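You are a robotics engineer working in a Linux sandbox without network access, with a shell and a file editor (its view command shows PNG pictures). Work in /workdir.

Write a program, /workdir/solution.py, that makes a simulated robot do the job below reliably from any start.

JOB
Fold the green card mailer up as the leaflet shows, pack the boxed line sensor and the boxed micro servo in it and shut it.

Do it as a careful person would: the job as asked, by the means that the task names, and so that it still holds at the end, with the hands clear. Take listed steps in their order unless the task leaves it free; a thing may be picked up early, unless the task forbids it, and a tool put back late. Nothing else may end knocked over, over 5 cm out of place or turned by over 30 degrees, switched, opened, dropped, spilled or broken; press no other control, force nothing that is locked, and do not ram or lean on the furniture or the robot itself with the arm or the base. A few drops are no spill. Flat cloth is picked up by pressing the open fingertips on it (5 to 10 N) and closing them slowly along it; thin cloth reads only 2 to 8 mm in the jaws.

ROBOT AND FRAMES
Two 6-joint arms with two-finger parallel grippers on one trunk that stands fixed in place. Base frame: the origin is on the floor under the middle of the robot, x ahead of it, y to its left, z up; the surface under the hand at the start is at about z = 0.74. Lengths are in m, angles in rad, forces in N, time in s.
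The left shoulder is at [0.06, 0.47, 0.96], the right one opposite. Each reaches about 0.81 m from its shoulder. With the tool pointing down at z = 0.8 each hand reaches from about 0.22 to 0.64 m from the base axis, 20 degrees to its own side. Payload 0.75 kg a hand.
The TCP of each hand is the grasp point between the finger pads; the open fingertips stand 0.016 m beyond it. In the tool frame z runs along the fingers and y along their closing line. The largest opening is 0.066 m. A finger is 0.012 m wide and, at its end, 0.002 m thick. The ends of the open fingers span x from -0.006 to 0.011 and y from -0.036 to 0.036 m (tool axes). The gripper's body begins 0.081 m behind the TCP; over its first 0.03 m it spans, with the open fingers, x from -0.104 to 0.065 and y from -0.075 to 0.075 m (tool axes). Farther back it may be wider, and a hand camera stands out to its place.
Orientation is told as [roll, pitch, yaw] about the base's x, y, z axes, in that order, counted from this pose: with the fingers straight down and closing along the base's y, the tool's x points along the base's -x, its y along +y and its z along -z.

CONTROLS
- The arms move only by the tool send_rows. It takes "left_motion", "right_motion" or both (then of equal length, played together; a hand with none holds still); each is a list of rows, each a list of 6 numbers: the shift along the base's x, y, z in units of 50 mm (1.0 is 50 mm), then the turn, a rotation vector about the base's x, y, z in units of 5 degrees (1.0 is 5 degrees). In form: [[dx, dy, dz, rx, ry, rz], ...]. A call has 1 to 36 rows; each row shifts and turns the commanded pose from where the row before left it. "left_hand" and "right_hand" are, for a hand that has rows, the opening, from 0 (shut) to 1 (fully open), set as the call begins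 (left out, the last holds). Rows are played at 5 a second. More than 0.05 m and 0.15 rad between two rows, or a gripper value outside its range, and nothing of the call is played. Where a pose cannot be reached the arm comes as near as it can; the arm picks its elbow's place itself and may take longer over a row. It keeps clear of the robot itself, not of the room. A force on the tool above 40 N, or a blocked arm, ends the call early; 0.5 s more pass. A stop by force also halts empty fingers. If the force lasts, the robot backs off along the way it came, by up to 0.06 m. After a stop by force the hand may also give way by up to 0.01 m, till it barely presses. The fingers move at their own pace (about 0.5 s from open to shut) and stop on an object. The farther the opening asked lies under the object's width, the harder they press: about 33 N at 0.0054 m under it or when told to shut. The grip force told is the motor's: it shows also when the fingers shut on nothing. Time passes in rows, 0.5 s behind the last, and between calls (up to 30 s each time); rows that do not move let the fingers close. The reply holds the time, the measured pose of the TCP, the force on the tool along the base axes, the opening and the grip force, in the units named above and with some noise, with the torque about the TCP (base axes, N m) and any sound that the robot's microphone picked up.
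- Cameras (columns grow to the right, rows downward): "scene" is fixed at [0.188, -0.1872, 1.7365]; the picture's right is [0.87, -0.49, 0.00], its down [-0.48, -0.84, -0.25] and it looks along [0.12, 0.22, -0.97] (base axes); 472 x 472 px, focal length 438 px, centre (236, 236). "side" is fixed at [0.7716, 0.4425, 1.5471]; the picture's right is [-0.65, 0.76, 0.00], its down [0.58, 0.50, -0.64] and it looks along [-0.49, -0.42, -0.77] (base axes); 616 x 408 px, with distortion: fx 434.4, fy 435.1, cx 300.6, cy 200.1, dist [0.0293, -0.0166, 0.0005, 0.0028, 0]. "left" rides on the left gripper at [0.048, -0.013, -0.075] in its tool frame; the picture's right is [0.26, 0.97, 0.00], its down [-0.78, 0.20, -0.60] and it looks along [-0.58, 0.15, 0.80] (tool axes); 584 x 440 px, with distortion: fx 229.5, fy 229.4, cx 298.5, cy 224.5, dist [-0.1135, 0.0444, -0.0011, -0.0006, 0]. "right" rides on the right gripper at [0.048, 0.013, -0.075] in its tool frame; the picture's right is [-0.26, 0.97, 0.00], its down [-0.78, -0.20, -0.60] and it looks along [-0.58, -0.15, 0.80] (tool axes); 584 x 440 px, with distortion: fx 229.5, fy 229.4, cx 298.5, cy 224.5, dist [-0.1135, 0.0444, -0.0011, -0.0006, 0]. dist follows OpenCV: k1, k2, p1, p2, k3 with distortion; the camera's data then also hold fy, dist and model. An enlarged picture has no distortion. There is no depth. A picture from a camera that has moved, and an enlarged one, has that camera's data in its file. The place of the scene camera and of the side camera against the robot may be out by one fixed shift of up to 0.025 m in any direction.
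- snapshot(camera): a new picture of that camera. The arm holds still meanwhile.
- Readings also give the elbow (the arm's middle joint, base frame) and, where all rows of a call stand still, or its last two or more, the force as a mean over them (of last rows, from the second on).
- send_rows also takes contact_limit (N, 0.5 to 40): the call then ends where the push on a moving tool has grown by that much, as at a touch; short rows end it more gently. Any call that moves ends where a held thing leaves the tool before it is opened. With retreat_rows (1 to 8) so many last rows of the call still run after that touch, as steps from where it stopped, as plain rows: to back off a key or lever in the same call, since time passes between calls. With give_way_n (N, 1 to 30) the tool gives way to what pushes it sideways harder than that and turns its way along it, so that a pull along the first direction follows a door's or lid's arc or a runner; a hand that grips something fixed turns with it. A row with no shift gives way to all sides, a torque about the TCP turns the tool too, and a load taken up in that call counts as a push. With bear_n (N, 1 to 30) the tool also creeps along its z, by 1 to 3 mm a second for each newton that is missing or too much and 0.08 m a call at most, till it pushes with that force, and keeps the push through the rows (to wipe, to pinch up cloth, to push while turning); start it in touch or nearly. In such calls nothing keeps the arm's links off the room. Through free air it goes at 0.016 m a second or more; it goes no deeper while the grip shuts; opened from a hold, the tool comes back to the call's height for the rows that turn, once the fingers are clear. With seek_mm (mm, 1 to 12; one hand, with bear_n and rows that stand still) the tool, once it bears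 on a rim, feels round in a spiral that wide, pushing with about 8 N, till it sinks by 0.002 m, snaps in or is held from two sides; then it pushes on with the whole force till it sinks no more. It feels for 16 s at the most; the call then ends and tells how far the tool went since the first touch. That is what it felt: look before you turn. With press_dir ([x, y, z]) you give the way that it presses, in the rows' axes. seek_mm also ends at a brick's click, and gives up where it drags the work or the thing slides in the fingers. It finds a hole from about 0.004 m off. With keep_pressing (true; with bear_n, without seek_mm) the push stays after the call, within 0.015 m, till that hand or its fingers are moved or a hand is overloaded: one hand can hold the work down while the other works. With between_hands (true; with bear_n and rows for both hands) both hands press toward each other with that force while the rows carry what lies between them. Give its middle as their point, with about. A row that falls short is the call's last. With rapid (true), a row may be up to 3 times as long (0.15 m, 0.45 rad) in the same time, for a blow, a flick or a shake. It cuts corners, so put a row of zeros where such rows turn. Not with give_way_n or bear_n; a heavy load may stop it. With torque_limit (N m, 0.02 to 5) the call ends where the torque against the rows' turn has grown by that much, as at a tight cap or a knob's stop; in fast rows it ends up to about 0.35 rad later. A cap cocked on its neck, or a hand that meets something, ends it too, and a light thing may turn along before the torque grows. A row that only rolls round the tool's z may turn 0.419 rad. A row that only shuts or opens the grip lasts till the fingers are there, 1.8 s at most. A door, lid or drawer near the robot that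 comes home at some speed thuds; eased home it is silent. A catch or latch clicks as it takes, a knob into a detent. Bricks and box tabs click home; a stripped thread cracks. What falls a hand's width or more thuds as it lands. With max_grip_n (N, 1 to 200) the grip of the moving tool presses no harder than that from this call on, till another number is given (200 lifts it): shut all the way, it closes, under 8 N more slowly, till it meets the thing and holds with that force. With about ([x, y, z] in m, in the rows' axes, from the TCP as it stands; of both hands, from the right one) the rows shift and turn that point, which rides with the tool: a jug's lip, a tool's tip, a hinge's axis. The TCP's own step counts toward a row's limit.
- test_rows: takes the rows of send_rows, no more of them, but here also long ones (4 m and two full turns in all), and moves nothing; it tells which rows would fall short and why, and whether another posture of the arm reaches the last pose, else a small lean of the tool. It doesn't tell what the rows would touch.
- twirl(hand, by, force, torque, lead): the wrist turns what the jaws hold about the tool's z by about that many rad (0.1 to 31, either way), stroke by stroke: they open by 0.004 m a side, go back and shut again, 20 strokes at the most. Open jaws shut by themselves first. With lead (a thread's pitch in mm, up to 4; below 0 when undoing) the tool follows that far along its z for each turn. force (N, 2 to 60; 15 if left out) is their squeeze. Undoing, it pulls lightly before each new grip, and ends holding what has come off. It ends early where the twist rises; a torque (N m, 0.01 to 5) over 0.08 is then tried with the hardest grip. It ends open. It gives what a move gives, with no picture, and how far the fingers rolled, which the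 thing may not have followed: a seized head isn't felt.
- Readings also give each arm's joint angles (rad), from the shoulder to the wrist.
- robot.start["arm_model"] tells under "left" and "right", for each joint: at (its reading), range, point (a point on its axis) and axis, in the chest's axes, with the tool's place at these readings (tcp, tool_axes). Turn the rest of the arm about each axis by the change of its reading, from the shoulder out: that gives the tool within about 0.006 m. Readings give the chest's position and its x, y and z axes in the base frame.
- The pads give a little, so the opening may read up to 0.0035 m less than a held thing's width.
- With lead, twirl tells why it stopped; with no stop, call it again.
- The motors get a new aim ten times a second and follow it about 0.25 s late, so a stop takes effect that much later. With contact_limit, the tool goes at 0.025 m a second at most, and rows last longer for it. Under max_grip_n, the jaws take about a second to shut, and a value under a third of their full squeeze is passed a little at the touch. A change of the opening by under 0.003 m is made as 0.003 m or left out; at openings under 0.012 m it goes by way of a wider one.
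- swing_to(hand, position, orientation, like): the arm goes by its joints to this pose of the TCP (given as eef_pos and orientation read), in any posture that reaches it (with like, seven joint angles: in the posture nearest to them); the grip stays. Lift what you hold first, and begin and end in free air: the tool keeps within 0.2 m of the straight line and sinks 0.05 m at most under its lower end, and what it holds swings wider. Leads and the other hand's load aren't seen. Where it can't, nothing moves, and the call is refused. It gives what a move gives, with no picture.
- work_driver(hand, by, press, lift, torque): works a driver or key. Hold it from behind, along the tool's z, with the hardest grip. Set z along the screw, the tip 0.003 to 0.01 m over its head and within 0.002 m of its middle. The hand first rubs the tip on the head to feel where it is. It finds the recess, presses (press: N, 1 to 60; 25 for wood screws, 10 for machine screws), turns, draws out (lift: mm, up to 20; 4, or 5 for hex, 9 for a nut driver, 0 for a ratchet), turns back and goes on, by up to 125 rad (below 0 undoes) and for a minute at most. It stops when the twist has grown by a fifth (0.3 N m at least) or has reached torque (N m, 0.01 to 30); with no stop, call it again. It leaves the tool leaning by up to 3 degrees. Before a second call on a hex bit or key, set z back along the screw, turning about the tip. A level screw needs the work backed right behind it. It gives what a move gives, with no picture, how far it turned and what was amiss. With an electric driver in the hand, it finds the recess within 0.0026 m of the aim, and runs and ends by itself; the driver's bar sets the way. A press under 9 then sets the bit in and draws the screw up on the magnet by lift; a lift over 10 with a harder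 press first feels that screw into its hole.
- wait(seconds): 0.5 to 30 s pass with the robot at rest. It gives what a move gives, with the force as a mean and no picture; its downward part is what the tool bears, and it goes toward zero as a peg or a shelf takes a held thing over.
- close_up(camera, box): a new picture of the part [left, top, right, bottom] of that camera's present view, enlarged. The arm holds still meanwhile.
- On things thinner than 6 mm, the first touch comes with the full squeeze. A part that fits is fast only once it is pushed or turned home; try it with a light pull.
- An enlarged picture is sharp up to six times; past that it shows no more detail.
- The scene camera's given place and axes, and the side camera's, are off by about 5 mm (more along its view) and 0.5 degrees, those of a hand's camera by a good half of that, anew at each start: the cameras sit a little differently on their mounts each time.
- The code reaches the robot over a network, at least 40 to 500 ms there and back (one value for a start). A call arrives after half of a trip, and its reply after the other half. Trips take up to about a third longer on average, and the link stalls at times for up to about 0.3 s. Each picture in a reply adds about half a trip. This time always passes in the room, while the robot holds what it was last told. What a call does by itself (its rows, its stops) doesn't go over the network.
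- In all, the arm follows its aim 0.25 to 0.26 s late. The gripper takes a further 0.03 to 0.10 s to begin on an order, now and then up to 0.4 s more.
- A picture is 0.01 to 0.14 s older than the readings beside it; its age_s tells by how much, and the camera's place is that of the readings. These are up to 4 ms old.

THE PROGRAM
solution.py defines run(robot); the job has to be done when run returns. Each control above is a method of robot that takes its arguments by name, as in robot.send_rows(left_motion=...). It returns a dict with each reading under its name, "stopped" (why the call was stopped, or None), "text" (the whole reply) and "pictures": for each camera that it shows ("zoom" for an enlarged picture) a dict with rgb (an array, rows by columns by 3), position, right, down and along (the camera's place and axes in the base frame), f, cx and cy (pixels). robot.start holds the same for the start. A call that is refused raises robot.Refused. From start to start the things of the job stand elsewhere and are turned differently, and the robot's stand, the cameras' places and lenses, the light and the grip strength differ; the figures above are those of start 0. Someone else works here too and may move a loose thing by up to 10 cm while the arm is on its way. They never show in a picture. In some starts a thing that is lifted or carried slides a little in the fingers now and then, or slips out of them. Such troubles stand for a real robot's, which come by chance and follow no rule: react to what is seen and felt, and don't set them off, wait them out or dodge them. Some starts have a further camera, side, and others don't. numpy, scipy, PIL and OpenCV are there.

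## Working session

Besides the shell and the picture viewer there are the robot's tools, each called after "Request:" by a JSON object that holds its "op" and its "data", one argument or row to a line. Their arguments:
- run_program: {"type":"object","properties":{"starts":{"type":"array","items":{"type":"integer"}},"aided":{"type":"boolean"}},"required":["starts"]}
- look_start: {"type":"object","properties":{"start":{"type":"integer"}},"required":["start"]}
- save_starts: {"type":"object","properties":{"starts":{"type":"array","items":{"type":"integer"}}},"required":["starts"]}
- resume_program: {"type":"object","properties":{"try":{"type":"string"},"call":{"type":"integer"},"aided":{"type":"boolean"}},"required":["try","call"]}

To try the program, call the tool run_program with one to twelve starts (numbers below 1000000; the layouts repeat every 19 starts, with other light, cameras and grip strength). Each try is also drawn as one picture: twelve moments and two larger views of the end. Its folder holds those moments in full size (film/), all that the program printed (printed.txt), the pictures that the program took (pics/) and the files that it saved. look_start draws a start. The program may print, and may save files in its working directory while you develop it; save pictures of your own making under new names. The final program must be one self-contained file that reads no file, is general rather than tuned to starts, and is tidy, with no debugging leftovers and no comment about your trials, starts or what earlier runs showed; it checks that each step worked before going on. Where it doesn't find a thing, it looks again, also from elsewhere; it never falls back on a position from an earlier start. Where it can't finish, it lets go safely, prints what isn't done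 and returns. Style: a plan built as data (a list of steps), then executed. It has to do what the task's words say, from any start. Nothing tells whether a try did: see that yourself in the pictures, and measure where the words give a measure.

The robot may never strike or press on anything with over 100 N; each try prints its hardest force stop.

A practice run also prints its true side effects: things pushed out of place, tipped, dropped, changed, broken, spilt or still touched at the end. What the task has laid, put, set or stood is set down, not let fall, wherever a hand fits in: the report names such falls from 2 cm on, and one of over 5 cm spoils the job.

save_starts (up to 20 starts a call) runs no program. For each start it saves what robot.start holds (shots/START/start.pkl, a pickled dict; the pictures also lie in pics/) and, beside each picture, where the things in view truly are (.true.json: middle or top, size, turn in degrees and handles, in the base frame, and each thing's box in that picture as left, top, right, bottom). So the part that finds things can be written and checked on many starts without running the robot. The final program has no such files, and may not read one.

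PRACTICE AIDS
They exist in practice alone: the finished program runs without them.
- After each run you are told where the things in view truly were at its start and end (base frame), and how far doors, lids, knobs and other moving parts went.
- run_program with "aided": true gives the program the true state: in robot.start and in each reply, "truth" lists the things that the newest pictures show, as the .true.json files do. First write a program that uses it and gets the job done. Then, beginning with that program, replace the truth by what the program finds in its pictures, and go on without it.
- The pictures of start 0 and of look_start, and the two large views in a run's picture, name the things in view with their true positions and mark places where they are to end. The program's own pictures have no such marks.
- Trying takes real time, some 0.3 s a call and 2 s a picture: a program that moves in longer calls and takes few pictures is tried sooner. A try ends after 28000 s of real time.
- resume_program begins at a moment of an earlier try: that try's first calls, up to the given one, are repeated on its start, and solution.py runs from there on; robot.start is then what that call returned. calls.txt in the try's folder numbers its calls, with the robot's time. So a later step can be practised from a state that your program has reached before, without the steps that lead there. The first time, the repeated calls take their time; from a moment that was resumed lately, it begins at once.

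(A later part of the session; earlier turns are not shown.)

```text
truly, at the end (base frame, m): green card mailer middle [0.391, 0.08, 0.741], turned -93.0 degrees; boxed line sensor middle [0.396, 0.045, 0.751], turned -3.0 degrees; green card mailer inside top [0.395, 0.079, 0.743], turned -93.0 degrees; boxed micro servo middle [0.399, 0.116, 0.751], turned 176.0 degrees; green card mailer left wall top middle [0.395, 0.17, 0.801], turned to 89.5 degrees (shut 90.0, open 0.0); green card mailer left front ear middle [0.363, 0.171, 0.771], turned to 89.4 degrees (shut 90.0, open 0.0); green card mailer left outer wall middle [0.395, 0.173, 0.771], turned to 89.5 degrees (shut 90.0, open 0.0); green card mailer left lid wing middle [0.395, 0.16, 0.777], turned to 93.3 degrees (shut 90.0, open 0.0); green card mailer left inner wall middle [0.395, 0.166, 0.772], turned to 89.8 degrees (shut 90.0, open 0.0); green card mailer left back ear middle [0.425, 0.168, 0.769], turned to 89.5 degrees (shut 90.0, open 0.0); green card mailer lid middle [0.391, 0.08, 0.798], turned to 91.2 degrees (shut 90.0, open 0.0); green card mailer front wall middle [0.335, 0.082, 0.771], turned to 86.6 degrees (shut 90.0, open 0.0); green card mailer tuck flap middle [0.339, 0.082, 0.77], turned to 88.3 degrees (shut 90.0, open 0.0); green card mailer back wall middle [0.444, 0.077, 0.771], turned to 91.3 degrees (shut 90.0, open 0.0); green card mailer right wall top middle [0.386, -0.011, 0.801], turned to 82.3 degrees (shut 90.0, open 0.0); green card mailer right outer wall middle [0.386, -0.014, 0.771], turned to 89.6 degrees (shut 90.0, open 0.0)
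truly, parts that move: green card mailer right front ear turns from 90 (shut) to 0 (open) degrees: -0 at the start, -58 to 153.6 on the way, 89.7 at the end; green card mailer right outer wall turns from 90 (shut) to 0 (open) degrees: -0 at the start, -1.4 to 90.5 on the way, 89.6 at the end; green card mailer right wall top turns from 90 (shut) to 0 (open) degrees: 0 at the start, -1 to 99.3 on the way, 82.3 at the end; green card mailer right inner wall turns from 90 (shut) to 0 (open) degrees: 0 at the start, 0 to 108.9 on the way, 96.9 at the end; green card mailer front wall turns from 90 (shut) to 0 (open) degrees: 0 at the start, 0 to 156.7 on the way, 86.6 at the end; green card mailer right back ear turns from 90 (shut) to 0 (open) degrees: 0 at the start, -67 to 153.2 on the way, 89.5 at the end; green card mailer left inner wall turns from 90 (shut) to 0 (open) degrees: 0 at the start, -1.2 to 110.1 on the way, 89.8 at the end; green card mailer left wall top turns from 90 (shut) to 0 (open) degrees: 0 at the start, -0.9 to 98.5 on the way, 89.5 at the end
Setback while trying to raise the left side wall: sabotage
Setback while trying to raise the left side wall: stopped in row 8 (right hand): the force on the tool passed its limit at 40 N (the readings are from after the stop); the commanded pose is now the measured one
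Setback while trying to shut the lid: sabotage
The mailer is folded, packed and shut.
t 988.7 {'square the mailer up': 2, 'turn the right front ear in': 2, 'raise the left side wall': 3, 'roll the left side wall over': 2, 'shut the lid': 2}

start 67: the program ran to its end; ended at 923 s after 463 calls; force stops 0; side effects: none; picture: runs/057_start67/film.png
truly, at the start (base frame, m): green card mailer middle [0.299, -0.09, 0.741], turned -98.0 degrees; boxed line sensor middle [0.391, -0.301, 0.748], turned -78.0 degrees; green card mailer inside top [0.303, -0.091, 0.743], turned -98.0 degrees; boxed micro servo middle [0.411, 0.331, 0.748], turned -109.0 degrees; green card mailer left inner wall middle [0.324, 0.096, 0.741], turned to 0.0 degrees (shut 90.0, open 0.0); green card mailer right outer wall middle [0.282, -0.212, 0.741], turned to -0.0 degrees (shut 90.0, open 0.0); green card mailer left wall top middle [0.319, 0.064, 0.741], turned to 0.0 degrees (shut 90.0, open 0.0); green card mailer right back ear middle [0.365, -0.214, 0.741], turned to 0.0 degrees (shut 90.0, open 0.0); green card mailer right wall top middle [0.278, -0.245, 0.741], turned to 0.0 degrees (shut 90.0, open 0.0); green card mailer back wall middle [0.382, -0.101, 0.741], turned to -0.0 degrees (shut 90.0, open 0.0); green card mailer left outer wall middle [0.315, 0.032, 0.741], turned to -0.0 degrees (shut 90.0, open 0.0); green card mailer right front ear middle [0.202, -0.192, 0.741], turned to -0.0 degrees (shut 90.0, open 0.0); green card mailer right inner wall middle [0.274, -0.277, 0.741], turned to 0.0 degrees (shut 90.0, open 0.0); green card mailer front wall middle [0.216, -0.079, 0.741], turned to 0.0 degrees (shut 90.0, open 0.0); green card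 mailer left back ear middle [0.395, 0.012, 0.741], turned to 0.0 degrees (shut 90.0, open 0.0); green card mailer left front ear middle [0.232, 0.033, 0.741], turned to -0.0 degrees (shut 90.0, open 0.0)
truly, at the end (base frame, m): green card mailer middle [0.4, 0.017, 0.741], turned -97.0 degrees; boxed line sensor middle [0.396, -0.017, 0.751], turned -6.0 degrees; green card mailer inside top [0.404, 0.016, 0.743], turned -97.0 degrees; boxed micro servo middle [0.408, 0.056, 0.751], turned 174.0 degrees; green card mailer left wall top middle [0.41, 0.106, 0.801], turned to 81.5 degrees (shut 90.0, open 0.0); green card mailer left front ear middle [0.38, 0.11, 0.77], turned to 89.5 degrees (shut 90.0, open 0.0); green card mailer left outer wall middle [0.411, 0.109, 0.771], turned to 89.6 degrees (shut 90.0, open 0.0); green card mailer left inner wall middle [0.41, 0.102, 0.773], turned to 97.8 degrees (shut 90.0, open 0.0); green card mailer left lid wing middle [0.41, 0.098, 0.777], turned to 90.8 degrees (shut 90.0, open 0.0); green card mailer right wall top middle [0.39, -0.073, 0.801], turned to 84.5 degrees (shut 90.0, open 0.0); green card mailer left back ear middle [0.44, 0.103, 0.769], turned to 89.5 degrees (shut 90.0, open 0.0); green card mailer right outer wall middle [0.389, -0.076, 0.771], turned to 89.5 degrees (shut 90.0, open 0.0); green card mailer right front ear middle [0.359, -0.07, 0.77], turned to 89.5 degrees (shut 90.0, open 0.0); green card mailer right inner wall middle [0.39, -0.069, 0.772], turned to 94.7 degrees (shut 90.0, open 0.0); green card mailer right lid wing middle [0.392, -0.063, 0.777], turned to 96.1 degrees (shut 90.0, open 0.0); green card mailer right back ear middle [0.419, -0.076, 0.769], turned to 89.5 degrees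 (shut 90.0, open 0.0)
truly, parts that move: green card mailer left inner wall turns from 90 (shut) to 0 (open) degrees: 0 at the start, 0 to 109.4 on the way, 97.8 at the end; green card mailer right outer wall turns from 90 (shut) to 0 (open) degrees: -0 at the start, -0.2 to 90.5 on the way, 89.5 at the end; green card mailer left wall top turns from 90 (shut) to 0 (open) degrees: 0 at the start, -0.2 to 99.2 on the way, 81.5 at the end; green card mailer right back ear turns from 90 (shut) to 0 (open) degrees: 0 at the start, -62.5 to 152.3 on the way, 89.5 at the end; green card mailer right wall top turns from 90 (shut) to 0 (open) degrees: 0 at the start, -1 to 99.2 on the way, 84.5 at the end; green card mailer back wall turns from 90 (shut) to 0 (open) degrees: -0 at the start, -0 to 157.5 on the way, 91.3 at the end; green card mailer left outer wall turns from 90 (shut) to 0 (open) degrees: -0 at the start, -0 to 90.5 on the way, 89.6 at the end; green card mailer right front ear turns from 90 (shut) to 0 (open) degrees: -0 at the start, -57.7 to 150.5 on the way, 89.5 at the end
Setback while trying to roll the left side wall over: sabotage
Setback while trying to shut the lid: sabotage
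Setback while trying to shut the lid: the fingers miss the top of the side wall
The mailer is folded, packed and shut.
t 922.3 {'square the mailer up': 3, 'roll the left side wall over': 2, 'shut the lid': 3}

start 68: the program ran to its end; ended at 267 s after 169 calls; force stops 1, the hardest at 52 N; side effects: none; picture: runs/057_start68/film.png
truly, at the start (base frame, m): green card mailer middle [0.372, -0.067, 0.741], turned -79.0 degrees; boxed line sensor middle [0.516, -0.342, 0.748], turned -113.0 degrees; green card mailer inside top [0.376, -0.066, 0.743], turned -79.0 degrees; boxed micro servo middle [0.484, 0.325, 0.748], turned -67.0 degrees; green card mailer left inner wall middle [0.337, 0.118, 0.741], turned to 0.0 degrees (shut 90.0, open 0.0); green card mailer left wall top middle [0.343, 0.086, 0.741], turned to 0.0 degrees (shut 90.0, open 0.0); green card mailer right front ear middle [0.313, -0.194, 0.741], turned to -0.0 degrees (shut 90.0, open 0.0); green card mailer left outer wall middle [0.349, 0.054, 0.741], turned to -0.0 degrees (shut 90.0, open 0.0); green card mailer front wall middle [0.291, -0.082, 0.741], turned to 0.0 degrees (shut 90.0, open 0.0); green card mailer right outer wall middle [0.395, -0.188, 0.741], turned to -0.0 degrees (shut 90.0, open 0.0); green card mailer right wall top middle [0.402, -0.22, 0.741], turned to 0.0 degrees (shut 90.0, open 0.0); green card mailer left front ear middle [0.27, 0.03, 0.741], turned to -0.0 degrees (shut 90.0, open 0.0); green card mailer left back ear middle [0.432, 0.06, 0.741], turned to 0.0 degrees (shut 90.0, open 0.0); green card mailer right inner wall middle [0.408, -0.252, 0.741], turned to 0.0 degrees (shut 90.0, open 0.0); green card mailer right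 back ear middle [0.474, -0.163, 0.741], turned to 0.0 degrees (shut 90.0, open 0.0); green card mailer back wall middle [0.455, -0.051, 0.741], turned to -0.0 degrees (shut 90.0, open 0.0)
truly, at the end (base frame, m): green card mailer middle [0.344, 0.012, 0.748], turned -86.0 degrees; boxed line sensor middle [0.516, -0.342, 0.748], turned -113.0 degrees; green card mailer inside top [0.348, 0.012, 0.749], turned -86.0 degrees; boxed micro servo middle [0.484, 0.325, 0.748], turned -67.0 degrees; green card mailer left inner wall middle [0.329, 0.199, 0.748], turned to 0.1 degrees (shut 90.0, open 0.0); green card mailer right inner wall middle [0.359, -0.176, 0.748], turned to 0.1 degrees (shut 90.0, open 0.0); green card mailer left wall top middle [0.332, 0.167, 0.748], turned to -0.1 degrees (shut 90.0, open 0.0); green card mailer right wall top middle [0.356, -0.144, 0.748], turned to -0.2 degrees (shut 90.0, open 0.0); green card mailer left outer wall middle [0.335, 0.134, 0.748], turned to 0.0 degrees (shut 90.0, open 0.0); green card mailer right front ear middle [0.273, -0.108, 0.762], turned to 1.2 degrees (shut 90.0, open 0.0); green card mailer left front ear middle [0.255, 0.119, 0.762], turned to 0.5 degrees (shut 90.0, open 0.0); green card mailer right outer wall middle [0.354, -0.111, 0.748], turned to 0.0 degrees (shut 90.0, open 0.0); green card mailer left back ear middle [0.417, 0.131, 0.742], turned to 0.1 degrees (shut 90.0, open 0.0); green card mailer right back ear middle [0.434, -0.095, 0.742], turned to 0.1 degrees (shut 90.0, open 0.0); green card mailer left lid wing middle [0.502, 0.121, 0.757], turned to 47.2 degrees (shut 90.0, open 0.0); green card mailer right lid wing middle [0.517, -0.079, 0.742], turned to 0.3 degrees (shut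 90.0, open 0.0)
truly, parts that move: green card mailer left inner wall turns from 90 (shut) to 0 (open) degrees: 0 at the start, 0 to 0.2 on the way, 0.1 at the end; green card mailer left wall top turns from 90 (shut) to 0 (open) degrees: 0 at the start, -0.2 to 0 on the way, -0.1 at the end; green card mailer right front ear turns from 90 (shut) to 0 (open) degrees: -0 at the start, -0 to 1.3 on the way, 1.2 at the end; green card mailer left outer wall turns from 90 (shut) to 0 (open) degrees: -0 at the start, -0 to 2.7 on the way, 0 at the end; green card mailer front wall turns from 90 (shut) to 0 (open) degrees: 0 at the start, -0.1 to 52.3 on the way, 4.9 at the end; green card mailer right outer wall turns from 90 (shut) to 0 (open) degrees: -0 at the start, -0.2 to 2.6 on the way, 0 at the end; green card mailer right wall top turns from 90 (shut) to 0 (open) degrees: 0 at the start, -0.4 to 0 on the way, -0.2 at the end; green card mailer left front ear turns from 90 (shut) to 0 (open) degrees: -0 at the start, -0 to 0.5 on the way, 0.5 at the end
Setback while trying to crease the front and back walls: sabotage
Setback while trying to crease the front and back walls: stopped in row 5 (right hand): the force on the tool passed its limit at 52 N (the readings are from after the stop); the commanded pose is now the measured one
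Setback while trying to crease the front and back walls: the wing is not between the fingers
Setback while trying to crease the front and back walls: the wing is not between the fingers
Stopping: could not crease the front and back walls.
Not done: crease the front and back walls; stand the back wall up; stand the front wall up; turn the left back ear in; turn the left front ear in; turn the right back ear in; turn the right front ear in; straighten the front wall; raise the left side wall; raise the right side wall; roll the left side wall over; click the left wall's tabs home; roll the right side wall over; click the right wall's tabs home; pack the boxed micro servo; pack the boxed line sensor; turn the left wing in; turn the right wing in; crease the tuck flap; shut the lid; press the lid home
t 266.6 {'square the mailer up': 5, 'raise a wing': 2, 'crease the front and back walls': 3}

start 69: the program ran to its end; ended at 388 s after 255 calls; force stops 0; side effects: none; picture: runs/057_start69/film.png
truly, at the start (base frame, m): green card mailer middle [0.307, 0.132, 0.741], turned -58.0 degrees; boxed line sensor middle [0.408, -0.254, 0.748], turned -80.0 degrees; green card mailer inside top [0.31, 0.134, 0.743], turned -58.0 degrees; boxed micro servo middle [0.392, 0.397, 0.748], turned -97.0 degrees; green card mailer right inner wall middle [0.407, -0.027, 0.741], turned to 0.0 degrees (shut 90.0, open 0.0); green card mailer right front ear middle [0.298, -0.008, 0.741], turned to -0.0 degrees (shut 90.0, open 0.0); green card mailer right wall top middle [0.39, 0.0, 0.741], turned to 0.0 degrees (shut 90.0, open 0.0); green card mailer right outer wall middle [0.373, 0.028, 0.741], turned to -0.0 degrees (shut 90.0, open 0.0);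 green card mailer right back ear middle [0.437, 0.08, 0.741], turned to 0.0 degrees (shut 90.0, open 0.0); green card mailer front wall middle [0.236, 0.087, 0.741], turned to 0.0 degrees (shut 90.0, open 0.0); green card mailer left lid wing middle [0.391, 0.308, 0.741], turned to 0.0 degrees (shut 90.0, open 0.0); green card mailer left back ear middle [0.315, 0.272, 0.741], turned to 0.0 degrees (shut 90.0, open 0.0); green card mailer tuck flap middle [0.512, 0.262, 0.741], turned to -0.0 degrees (shut 90.0, open 0.0); green card mailer lid middle [0.446, 0.22, 0.741], turned to -0.0 degrees (shut 90.0, open 0.0); green card mailer back wall middle [0.377, 0.176, 0.741], turned to -0.0 degrees (shut 90.0, open 0.0); green card mailer right lid wing middle [0.502, 0.133, 0.741], turned to 0.0 degrees (shut 90.0, open 0.0)
truly, at the end (base frame, m): green card mailer middle [0.295, 0.042, 0.741], turned -67.0 degrees; boxed line sensor middle [0.399, -0.38, 0.748], turned -81.0 degrees; green card mailer inside top [0.299, 0.043, 0.743], turned -67.0 degrees; boxed micro servo middle [0.392, 0.397, 0.748], turned -97.0 degrees; green card mailer left lid wing middle [0.319, 0.164, 0.852], turned to 7.9 degrees (shut 90.0, open 0.0); green card mailer left back ear middle [0.308, 0.17, 0.769], turned to -7.4 degrees (shut 90.0, open 0.0); green card mailer tuck flap middle [0.373, 0.074, 0.929], turned to 0.2 degrees (shut 90.0, open 0.0); green card mailer left inner wall middle [0.223, 0.215, 0.742], turned to -0.0 degrees (shut 90.0, open 0.0); green card mailer lid middle [0.362, 0.07, 0.851], turned to 0.6 degrees (shut 90.0, open 0.0); green card mailer left wall top middle [0.235, 0.186, 0.742], turned to -0.0 degrees (shut 90.0, open 0.0); green card mailer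 left outer wall middle [0.248, 0.155, 0.742], turned to 0.0 degrees (shut 90.0, open 0.0); green card mailer right inner wall middle [0.368, -0.132, 0.742], turned to -0.1 degrees (shut 90.0, open 0.0); green card mailer right wall top middle [0.355, -0.102, 0.742], turned to -0.2 degrees (shut 90.0, open 0.0); green card mailer right lid wing middle [0.402, -0.026, 0.852], turned to 0.3 degrees (shut 90.0, open 0.0); green card mailer right front ear middle [0.266, -0.094, 0.753], turned to 1.1 degrees (shut 90.0, open 0.0); green card mailer back wall middle [0.35, 0.064, 0.771], turned to 80.3 degrees (shut 90.0, open 0.0)
truly, parts that move: green card mailer right inner wall turns from 90 (shut) to 0 (open) degrees: 0 at the start, -0.1 to 0.6 on the way, -0.1 at the end; green card mailer right front ear turns from 90 (shut) to 0 (open) degrees: -0 at the start, -0 to 1.3 on the way, 1.1 at the end; green card mailer right wall top turns from 90 (shut) to 0 (open) degrees: 0 at the start, -0.6 to 0 on the way, -0.2 at the end; green card mailer right outer wall turns from 90 (shut) to 0 (open) degrees: -0 at the start, -0.1 to 2.6 on the way, 0.2 at the end; green card mailer right back ear turns from 90 (shut) to 0 (open) degrees: 0 at the start, -22.1 to 0.1 on the way, -7.4 at the end; green card mailer front wall turns from 90 (shut) to 0 (open) degrees: 0 at the start, 0 to 52.9 on the way, 24.8 at the end; green card mailer left lid wing turns from 90 (shut) to 0 (open) degrees: 0 at the start, -21.8 to 103.3 on the way, 7.9 at the end; green card mailer left back ear turns from 90 (shut) to 0 (open) degrees: 0 at the start, -22.1 to 0.1 on the way, -7.4 at the end
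Setback while trying to stand the back wall up: sabotage
Setback while trying to stand the front wall up: a pose was out of reach
Setback while trying to stand the front wall up: a pose was out of reach
Setback while trying to stand the front wall up: a pose was out of reach
Setback while trying to stand the front wall up: a pose was out of reach
Setback while trying to stand the front wall up: a pose was out of reach
Setback while trying to stand the front wall up: a pose was out of reach
Setback while trying to stand the front wall up: a pose was out of reach
Setback while trying to stand the front wall up: a pose was out of reach
Setback while trying to stand the front wall up: a pose was out of reach
Setback while trying to stand the front wall up: a pose was out of reach
Setback while trying to stand the front wall up: a pose was out of reach
Setback while trying to stand the front wall up: a pose was out of reach
Setback while trying to stand the front wall up: a pose was out of reach
Setback while trying to stand the front wall up: a pose was out of reach
Setback while trying to stand the front wall up: a pose was out of reach
Setback while trying to stand the front wall up: a pose was out of reach
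Setback while trying to stand the front wall up: a pose was out of reach
Setback while trying to stand the front wall up: a pose was out of reach
Setback while trying to stand the front wall up: a pose was out of reach
Stopping: the mailer does not stay where it is put.
Not done: stand the front wall up; turn the left back ear in; turn the left front ear in; turn the right back ear in; turn the right front ear in; straighten the front wall; raise the left side wall; raise the right side wall; roll the left side wall over; click the left wall's tabs home; roll the right side wall over; click the right wall's tabs home; pack the boxed micro servo; move the boxed micro servo clear of the flaps; pack the boxed line sensor; move the boxed line sensor clear of the flaps; turn the left wing in; turn the right wing in; crease the tuck flap; shut the lid; press the lid home
t 388.4 {'square the mailer up': 21}

start 70: the program ran to its end; ended at 759 s after 359 calls; force stops 1, the hardest at 40 N; side effects: post servo was dropped, not set down; boxed micro servo was let fall 7 cm into its place; picture: runs/057_start70/film.png
truly, at the start (base frame, m): green card mailer middle [0.298, -0.06, 0.741], turned -86.0 degrees; boxed line sensor middle [0.387, -0.323, 0.748], turned -68.0 degrees; green card mailer inside top [0.302, -0.06, 0.743], turned -86.0 degrees; boxed micro servo middle [0.341, 0.273, 0.748], turned -60.0 degrees; green card mailer left back ear middle [0.373, 0.059, 0.741], turned to 0.0 degrees (shut 90.0, open 0.0); green card mailer left outer wall middle [0.29, 0.063, 0.741], turned to -0.0 degrees (shut 90.0, open 0.0); green card mailer left wall top middle [0.288, 0.096, 0.741], turned to 0.0 degrees (shut 90.0, open 0.0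); green card mailer left inner wall middle [0.286, 0.128, 0.741], turned to 0.0 degrees (shut 90.0, open 0.0); green card mailer left lid wing middle [0.457, 0.054, 0.741], turned to 0.0 degrees (shut 90.0, open 0.0); green card mailer left front ear middle [0.209, 0.049, 0.741], turned to -0.0 degrees (shut 90.0, open 0.0); green card mailer back wall middle [0.381, -0.055, 0.741], turned to -0.0 degrees (shut 90.0, open 0.0); green card mailer right wall top middle [0.307, -0.215, 0.741], turned to 0.0 degrees (shut 90.0, open 0.0); green card mailer right inner wall middle [0.309, -0.248, 0.741], turned to 0.0 degrees (shut 90.0, open 0.0); green card mailer right back ear middle [0.387, -0.168, 0.741], turned to 0.0 degrees (shut 90.0, open 0.0); green card mailer right outer wall middle [0.305, -0.183, 0.741], turned to -0.0 degrees (shut 90.0, open 0.0); green card mailer lid middle [0.463, -0.049, 0.741], turned to -0.0 degrees (shut 90.0, open 0.0)
truly, at the end (base frame, m): green card mailer middle [0.399, 0.005, 0.741], turned -90.0 degrees; boxed line sensor middle [0.387, -0.323, 0.748], turned -68.0 degrees; green card mailer inside top [0.403, 0.005, 0.743], turned -90.0 degrees; boxed micro servo middle [0.397, 0.05, 0.751], turned -179.0 degrees; green card mailer left lid wing middle [0.449, 0.109, 0.853], turned to 4.5 degrees (shut 90.0, open 0.0); green card mailer right lid wing middle [0.451, -0.098, 0.853], turned to -0.7 degrees (shut 90.0, open 0.0); green card mailer left wall top middle [0.399, 0.095, 0.801], turned to 80.3 degrees (shut 90.0, open 0.0); green card mailer right wall top middle [0.399, -0.085, 0.801], turned to 81.4 degrees (shut 90.0, open 0.0); green card mailer left front ear middle [0.367, 0.095, 0.771], turned to 89.5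 degrees (shut 90.0, open 0.0); green card mailer left outer wall middle [0.399, 0.099, 0.771], turned to 89.6 degrees (shut 90.0, open 0.0); green card mailer right front ear middle [0.368, -0.085, 0.771], turned to 89.5 degrees (shut 90.0, open 0.0); green card mailer right outer wall middle [0.399, -0.088, 0.771], turned to 89.6 degrees (shut 90.0, open 0.0); green card mailer left inner wall middle [0.399, 0.092, 0.773], turned to 98.9 degrees (shut 90.0, open 0.0); green card mailer right inner wall middle [0.399, -0.081, 0.773], turned to 97.9 degrees (shut 90.0, open 0.0); green card mailer left back ear middle [0.429, 0.095, 0.769], turned to 89.5 degrees (shut 90.0, open 0.0); green card mailer right back ear middle [0.429, -0.085, 0.769], turned to 89.5 degrees (shut 90.0, open 0.0)
truly, parts that move: green card mailer left back ear turns from 90 (shut) to 0 (open) degrees: 0 at the start, -62.7 to 159.1 on the way, 89.5 at the end; green card mailer left outer wall turns from 90 (shut) to 0 (open) degrees: -0 at the start, -0.1 to 90.5 on the way, 89.6 at the end; green card mailer left wall top turns from 90 (shut) to 0 (open) degrees: 0 at the start, -0.2 to 99.1 on the way, 80.3 at the end; green card mailer left inner wall turns from 90 (shut) to 0 (open) degrees: 0 at the start, 0 to 107.3 on the way, 98.9 at the end; green card mailer left lid wing turns from 90 (shut) to 0 (open) degrees: 0 at the start, -20.8 to 90.6 on the way, 4.5 at the end; green card mailer left front ear turns from 90 (shut) to 0 (open) degrees: -0 at the start, -68.6 to 153 on the way, 89.5 at the end; green card mailer back wall turns from 90 (shut) to 0 (open) degrees: -0 at the start, -0.1 to 157.9 on the way, 91.2 at the end; green card mailer right wall top turns from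 90 (shut) to 0 (open) degrees: 0 at the start, -0.9 to 99.4 on the way, 81.4 at the end
Setback while trying to turn the left back ear in: sabotage
Setback while trying to turn the left front ear in: stopped in row 10 (right hand): the force on the tool passed its limit at 40 N (the readings are from after the stop); the commanded pose is now the measured one
Setback while trying to pack the boxed micro servo: sabotage
Stopping: the boxed micro servo is nowhere to be seen.
Not done: pack the boxed micro servo; move the boxed micro servo clear of the flaps; pack the boxed line sensor; move the boxed line sensor clear of the flaps; turn the left wing in; turn the right wing in; crease the tuck flap; shut the lid; press the lid home
t 758.9 {'square the mailer up': 3, 'turn the left front ear in': 2, 'pack the boxed micro servo': 2}

start 71: the program ran to its end; ended at 893 s after 436 calls; force stops 1, the hardest at 40 N; side effects: post servo was dropped, not set down; boxed micro servo was let fall 9 cm into its place; picture: runs/057_start71/film.png
truly, at the start (base frame, m): green card mailer middle [0.285, 0.021, 0.741], turned -91.0 degrees; boxed line sensor middle [0.362, -0.32, 0.748], turned -74.0 degrees; green card mailer inside top [0.289, 0.021, 0.743], turned -91.0 degrees; boxed micro servo middle [0.339, 0.281, 0.748], turned -103.0 degrees; green card mailer left outer wall middle [0.287, 0.144, 0.741], turned to -0.0 degrees (shut 90.0, open 0.0); green card mailer left back ear middle [0.369, 0.133, 0.741], turned to 0.0 degrees (shut 90.0, open 0.0); green card mailer left wall top middle [0.288, 0.177, 0.741], turned to 0.0 degrees (shut 90.0, open 0.0); green card mailer left inner wall middle [0.289, 0.209, 0.741], turned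 to 0.0 degrees (shut 90.0, open 0.0); green card mailer left front ear middle [0.205, 0.137, 0.741], turned to -0.0 degrees (shut 90.0, open 0.0); green card mailer back wall middle [0.368, 0.019, 0.741], turned to -0.0 degrees (shut 90.0, open 0.0); green card mailer left lid wing middle [0.453, 0.121, 0.741], turned to 0.0 degrees (shut 90.0, open 0.0); green card mailer front wall middle [0.201, 0.023, 0.741], turned to 0.0 degrees (shut 90.0, open 0.0); green card mailer lid middle [0.45, 0.017, 0.741], turned to -0.0 degrees (shut 90.0, open 0.0); green card mailer right outer wall middle [0.282, -0.102, 0.741], turned to -0.0 degrees (shut 90.0, open 0.0); green card mailer right wall top middle [0.281, -0.135, 0.741], turned to 0.0 degrees (shut 90.0, open 0.0); green card mailer right front ear middle [0.2, -0.091, 0.741], turned to -0.0 degrees (shut 90.0, open 0.0)
truly, at the end (base frame, m): green card mailer middle [0.386, -0.001, 0.741], turned -91.0 degrees; boxed line sensor middle [0.379, -0.044, 0.751], turned 4.0 degrees; green card mailer inside top [0.39, -0.001, 0.743], turned -91.0 degrees; boxed micro servo middle [0.376, 0.04, 0.751], turned 175.0 degrees; green card mailer right wall top middle [0.385, -0.091, 0.801], turned to 82.7 degrees (shut 90.0, open 0.0); green card mailer left wall top middle [0.387, 0.09, 0.801], turned to 81.0 degrees (shut 90.0, open 0.0); green card mailer right front ear middle [0.354, -0.09, 0.77], turned to 89.5 degrees (shut 90.0, open 0.0); green card mailer right outer wall middle [0.384, -0.094, 0.771], turned to 89.6 degrees (shut 90.0, open 0.0); green card mailer left front ear middle [0.356, 0.09, 0.77], turned to 89.5 degrees (shut 90.0, open 0.0); green card mailer left outer wall middle [0.387,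 0.093, 0.771], turned to 89.6 degrees (shut 90.0, open 0.0); green card mailer right inner wall middle [0.385, -0.087, 0.772], turned to 96.5 degrees (shut 90.0, open 0.0); green card mailer right lid wing middle [0.385, -0.082, 0.777], turned to 92.7 degrees (shut 90.0, open 0.0); green card mailer left inner wall middle [0.387, 0.086, 0.773], turned to 98.3 degrees (shut 90.0, open 0.0); green card mailer left lid wing middle [0.387, 0.082, 0.777], turned to 89.1 degrees (shut 90.0, open 0.0); green card mailer right back ear middle [0.414, -0.091, 0.769], turned to 89.5 degrees (shut 90.0, open 0.0); green card mailer left back ear middle [0.416, 0.089, 0.769], turned to 89.5 degrees (shut 90.0, open 0.0)
truly, parts that move: green card mailer left outer wall turns from 90 (shut) to 0 (open) degrees: -0 at the start, -0.1 to 91.7 on the way, 89.6 at the end; green card mailer left back ear turns from 90 (shut) to 0 (open) degrees: 0 at the start, -61.6 to 153.4 on the way, 89.5 at the end; green card mailer left wall top turns from 90 (shut) to 0 (open) degrees: 0 at the start, -0.2 to 93.4 on the way, 81 at the end; green card mailer left inner wall turns from 90 (shut) to 0 (open) degrees: 0 at the start, 0 to 109.3 on the way, 98.3 at the end; green card mailer left front ear turns from 90 (shut) to 0 (open) degrees: -0 at the start, -63.3 to 157.9 on the way, 89.5 at the end; green card mailer back wall turns from 90 (shut) to 0 (open) degrees: -0 at the start, -0.1 to 157.5 on the way, 91.3 at the end; green card mailer left lid wing turns from 90 (shut) to 0 (open) degrees: 0 at the start, -20.8 to 153.4 on the way, 89.1 at the end; green card mailer front wall turns from 90 (shut) to 0 (open) degrees: 0 at the start, 0 to 158.4 on the way, 89 at the end
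Setback while trying to pack the boxed micro servo: sabotage
Setback while trying to turn the left wing in: sabotage
Setback while trying to turn the left wing in: stopped in row 1 (right hand): the force on the tool passed its limit at 40 N (the readings are from after the stop); the commanded pose is now the measured one
The mailer is folded, packed and shut.
t 892.3 {'square the mailer up': 4, 'turn the left wing in': 2}

start 72: the program ran to its end; ended at 902 s after 445 calls; force stops 2, the hardest at 43 N; side effects: boxed micro servo was let fall 4 cm into its place; picture: runs/057_start72/film.png
truly, at the start (base frame, m): green card mailer middle [0.357, -0.054, 0.741], turned -120.0 degrees; boxed line sensor middle [0.397, -0.279, 0.748], turned -62.0 degrees; green card mailer inside top [0.36, -0.056, 0.743], turned -120.0 degrees; boxed micro servo middle [0.465, 0.324, 0.748], turned -69.0 degrees; green card mailer right back ear middle [0.37, -0.194, 0.741], turned to 0.0 degrees (shut 90.0, open 0.0); green card mailer back wall middle [0.429, -0.097, 0.741], turned to -0.0 degrees (shut 90.0, open 0.0); green card mailer right outer wall middle [0.294, -0.16, 0.741], turned to -0.0 degrees (shut 90.0, open 0.0); green card mailer right lid wing middle [0.447, -0.228, 0.741], turned to 0.0 degrees (shut 90.0, open 0.0); green card mailer lid middle [0.499, -0.138, 0.741], turned to -0.0 degrees (shut 90.0, open 0.0); green card mailer right wall top middle [0.277, -0.189, 0.741], turned to 0.0 degrees (shut 90.0, open 0.0); green card mailer right inner wall middle [0.261, -0.216, 0.741], turned to 0.0 degrees (shut 90.0, open 0.0); green card mailer left front ear middle [0.343, 0.085, 0.741], turned to -0.0 degrees (shut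 90.0, open 0.0); green card mailer left inner wall middle [0.452, 0.108, 0.741], turned to 0.0 degrees (shut 90.0, open 0.0); green card mailer left wall top middle [0.436, 0.08, 0.741], turned to 0.0 degrees (shut 90.0, open 0.0); green card mailer right front ear middle [0.228, -0.11, 0.741], turned to -0.0 degrees (shut 90.0, open 0.0); green card mailer front wall middle [0.285, -0.012, 0.741], turned to 0.0 degrees (shut 90.0, open 0.0)
truly, at the end (base frame, m): green card mailer middle [0.378, -0.001, 0.741], turned -88.0 degrees; boxed line sensor middle [0.383, -0.043, 0.751], turned 5.0 degrees; green card mailer inside top [0.382, -0.001, 0.743], turned -88.0 degrees; boxed micro servo middle [0.378, 0.019, 0.751], turned -166.0 degrees; green card mailer left wall top middle [0.374, 0.089, 0.8], turned to 94.1 degrees (shut 90.0, open 0.0); green card mailer right wall top middle [0.381, -0.091, 0.801], turned to 80.8 degrees (shut 90.0, open 0.0); green card mailer left outer wall middle [0.373, 0.092, 0.771], turned to 89.5 degrees (shut 90.0, open 0.0); green card mailer left front ear middle [0.341, 0.088, 0.772], turned to 89.4 degrees (shut 90.0, open 0.0); green card mailer left lid wing middle [0.375, 0.081, 0.777], turned to 89.4 degrees (shut 90.0, open 0.0); green card mailer left inner wall middle [0.374, 0.085, 0.771], turned to 85.2 degrees (shut 90.0, open 0.0); green card mailer left back ear middle [0.403, 0.09, 0.769], turned to 89.5 degrees (shut 90.0, open 0.0); green card mailer right front ear middle [0.349, -0.092, 0.772], turned to 89.6 degrees (shut 90.0, open 0.0); green card mailer right outer wall middle [0.382, -0.094, 0.771], turned to 89.6 degrees (shut 90.0, open 0.0); green card mailer right inner wall middle [0.381,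 -0.087, 0.773], turned to 98.4 degrees (shut 90.0, open 0.0); green card mailer right lid wing middle [0.382, -0.081, 0.777], turned to 94.2 degrees (shut 90.0, open 0.0); green card mailer right back ear middle [0.411, -0.09, 0.769], turned to 89.5 degrees (shut 90.0, open 0.0)
truly, parts that move: green card mailer right back ear turns from 90 (shut) to 0 (open) degrees: 0 at the start, -66.9 to 152 on the way, 89.5 at the end; green card mailer back wall turns from 90 (shut) to 0 (open) degrees: -0 at the start, -0.1 to 158.8 on the way, 91.3 at the end; green card mailer right outer wall turns from 90 (shut) to 0 (open) degrees: -0 at the start, -0.2 to 91 on the way, 89.6 at the end; green card mailer right lid wing turns from 90 (shut) to 0 (open) degrees: 0 at the start, 0 to 162.7 on the way, 94.2 at the end; green card mailer lid turns from 90 (shut) to 0 (open) degrees: -0 at the start, -5.5 to 91.3 on the way, 91.1 at the end; green card mailer right wall top turns from 90 (shut) to 0 (open) degrees: 0 at the start, -1 to 98.7 on the way, 80.8 at the end; green card mailer right inner wall turns from 90 (shut) to 0 (open) degrees: 0 at the start, 0 to 109.5 on the way, 98.4 at the end; green card mailer left front ear turns from 90 (shut) to 0 (open) degrees: -0 at the start, -53.8 to 153 on the way, 89.4 at the end
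Setback while trying to crease the front and back walls: sabotage
Setback while trying to stand the back wall up: stopped in row 3 (right hand): the force on the tool passed its limit at 40 N (the readings are from after the stop); the commanded pose is now the measured one
Setback while trying to pack the boxed micro servo: stopped in row 5 (left hand): the force on the tool passed its limit at 43 N (the readings are from after the stop); the commanded pose is now the measured one
Setback while trying to crease the tuck flap: sabotage
The mailer is folded, packed and shut.
t 901.9 {'square the mailer up': 5, 'stand the back wall up': 2}

start 73: the program ran to its end; ended at 776 s after 420 calls; force stops 1, the hardest at 57 N; side effects: post servo was dropped, not set down; boxed micro servo was let fall 9 cm into its place; picture: runs/057_start73/film.png
truly, at the start (base frame, m): green card mailer middle [0.327, 0.015, 0.741], turned -103.0 degrees; boxed line sensor middle [0.391, -0.329, 0.748], turned -123.0 degrees; green card mailer inside top [0.331, 0.014, 0.743], turned -103.0 degrees; boxed micro servo middle [0.396, 0.341, 0.748], turned -74.0 degrees; green card mailer left outer wall middle [0.356, 0.135, 0.741], turned to -0.0 degrees (shut 90.0, open 0.0); green card mailer left wall top middle [0.363, 0.167, 0.741], turned to 0.0 degrees (shut 90.0, open 0.0); green card mailer left front ear middle [0.274, 0.145, 0.741], turned to -0.0 degrees (shut 90.0, open 0.0); green card mailer right outer wall middle [0.299, -0.104, 0.741], turned to -0.0 degrees (shut 90.0, open 0.0); green card mailer right wall top middle [0.291, -0.136, 0.741], turned to 0.0 degrees (shut 90.0, open 0.0); green card mailer right back ear middle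 [0.381, -0.114, 0.741], turned to 0.0 degrees (shut 90.0, open 0.0); green card mailer left inner wall middle [0.371, 0.198, 0.741], turned to 0.0 degrees (shut 90.0, open 0.0); green card mailer right inner wall middle [0.284, -0.168, 0.741], turned to 0.0 degrees (shut 90.0, open 0.0); green card mailer left back ear middle [0.434, 0.107, 0.741], turned to 0.0 degrees (shut 90.0, open 0.0); green card mailer right front ear middle [0.221, -0.076, 0.741], turned to -0.0 degrees (shut 90.0, open 0.0); green card mailer front wall middle [0.246, 0.034, 0.741], turned to 0.0 degrees (shut 90.0, open 0.0); green card mailer right lid wing middle [0.465, -0.124, 0.741], turned to 0.0 degrees (shut 90.0, open 0.0)
truly, at the end (base frame, m): green card mailer middle [0.395, -0.001, 0.741], turned -91.0 degrees; boxed line sensor middle [0.391, -0.329, 0.748], turned -123.0 degrees; green card mailer inside top [0.399, -0.001, 0.743], turned -91.0 degrees; boxed micro servo middle [0.404, 0.04, 0.751], turned -1.0 degrees; green card mailer right lid wing middle [0.445, -0.105, 0.853], turned to 1.3 degrees (shut 90.0, open 0.0); green card mailer left lid wing middle [0.446, 0.102, 0.853], turned to 8.6 degrees (shut 90.0, open 0.0); green card mailer right wall top middle [0.393, -0.091, 0.801], turned to 81.2 degrees (shut 90.0, open 0.0); green card mailer left wall top middle [0.396, 0.089, 0.801], turned to 85.1 degrees (shut 90.0, open 0.0); green card mailer right front ear middle [0.361, -0.09, 0.771], turned to 89.5 degrees (shut 90.0, open 0.0); green card mailer right outer wall middle [0.393, -0.094, 0.771], turned to 89.6 degrees (shut 90.0, open 0.0); green card mailer left front ear middle [0.364, 0.09, 0.771], turned to 89.4 degrees (shut 90.0, open 0.0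); green card mailer left outer wall middle [0.396, 0.093, 0.771], turned to 89.5 degrees (shut 90.0, open 0.0); green card mailer right inner wall middle [0.393, -0.087, 0.773], turned to 98.1 degrees (shut 90.0, open 0.0); green card mailer left inner wall middle [0.396, 0.086, 0.772], turned to 94.2 degrees (shut 90.0, open 0.0); green card mailer right back ear middle [0.423, -0.091, 0.769], turned to 89.5 degrees (shut 90.0, open 0.0); green card mailer left back ear middle [0.426, 0.089, 0.769], turned to 89.5 degrees (shut 90.0, open 0.0)
truly, parts that move: green card mailer left outer wall turns from 90 (shut) to 0 (open) degrees: -0 at the start, -0 to 91 on the way, 89.5 at the end; green card mailer left wall top turns from 90 (shut) to 0 (open) degrees: 0 at the start, -0.1 to 94.5 on the way, 85.1 at the end; green card mailer left front ear turns from 90 (shut) to 0 (open) degrees: -0 at the start, -61.2 to 151.7 on the way, 89.4 at the end; green card mailer right outer wall turns from 90 (shut) to 0 (open) degrees: -0 at the start, -0.2 to 90.4 on the way, 89.6 at the end; green card mailer right wall top turns from 90 (shut) to 0 (open) degrees: 0 at the start, -1 to 99 on the way, 81.2 at the end; green card mailer right back ear turns from 90 (shut) to 0 (open) degrees: 0 at the start, -64.3 to 153.7 on the way, 89.5 at the end; green card mailer left inner wall turns from 90 (shut) to 0 (open) degrees: 0 at the start, 0 to 111.2 on the way, 94.2 at the end; green card mailer right inner wall turns from 90 (shut) to 0 (open) degrees: 0 at the start, 0 to 109.9 on the way, 98.1 at the end
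Setback while trying to raise a wing: sabotage
Setback while trying to crease the front and back walls: stopped in row 4 (right hand): the force on the tool passed its limit at 57 N (the readings are from after the stop); the commanded pose is now the measured one
Setback while trying to pack the boxed micro servo: sabotage
Stopping: the boxed micro servo is nowhere to be seen.
Not done: pack the boxed micro servo; move the boxed micro servo clear of the flaps; pack the boxed line sensor; move the boxed line sensor clear of the flaps; turn the left wing in; turn the right wing in; crease the tuck flap; shut the lid; press the lid home
t 776.4 {'square the mailer up': 6, 'roll the left side wall over': 2, "click the left wall's tabs home": 2, 'pack the boxed micro servo': 2}
```

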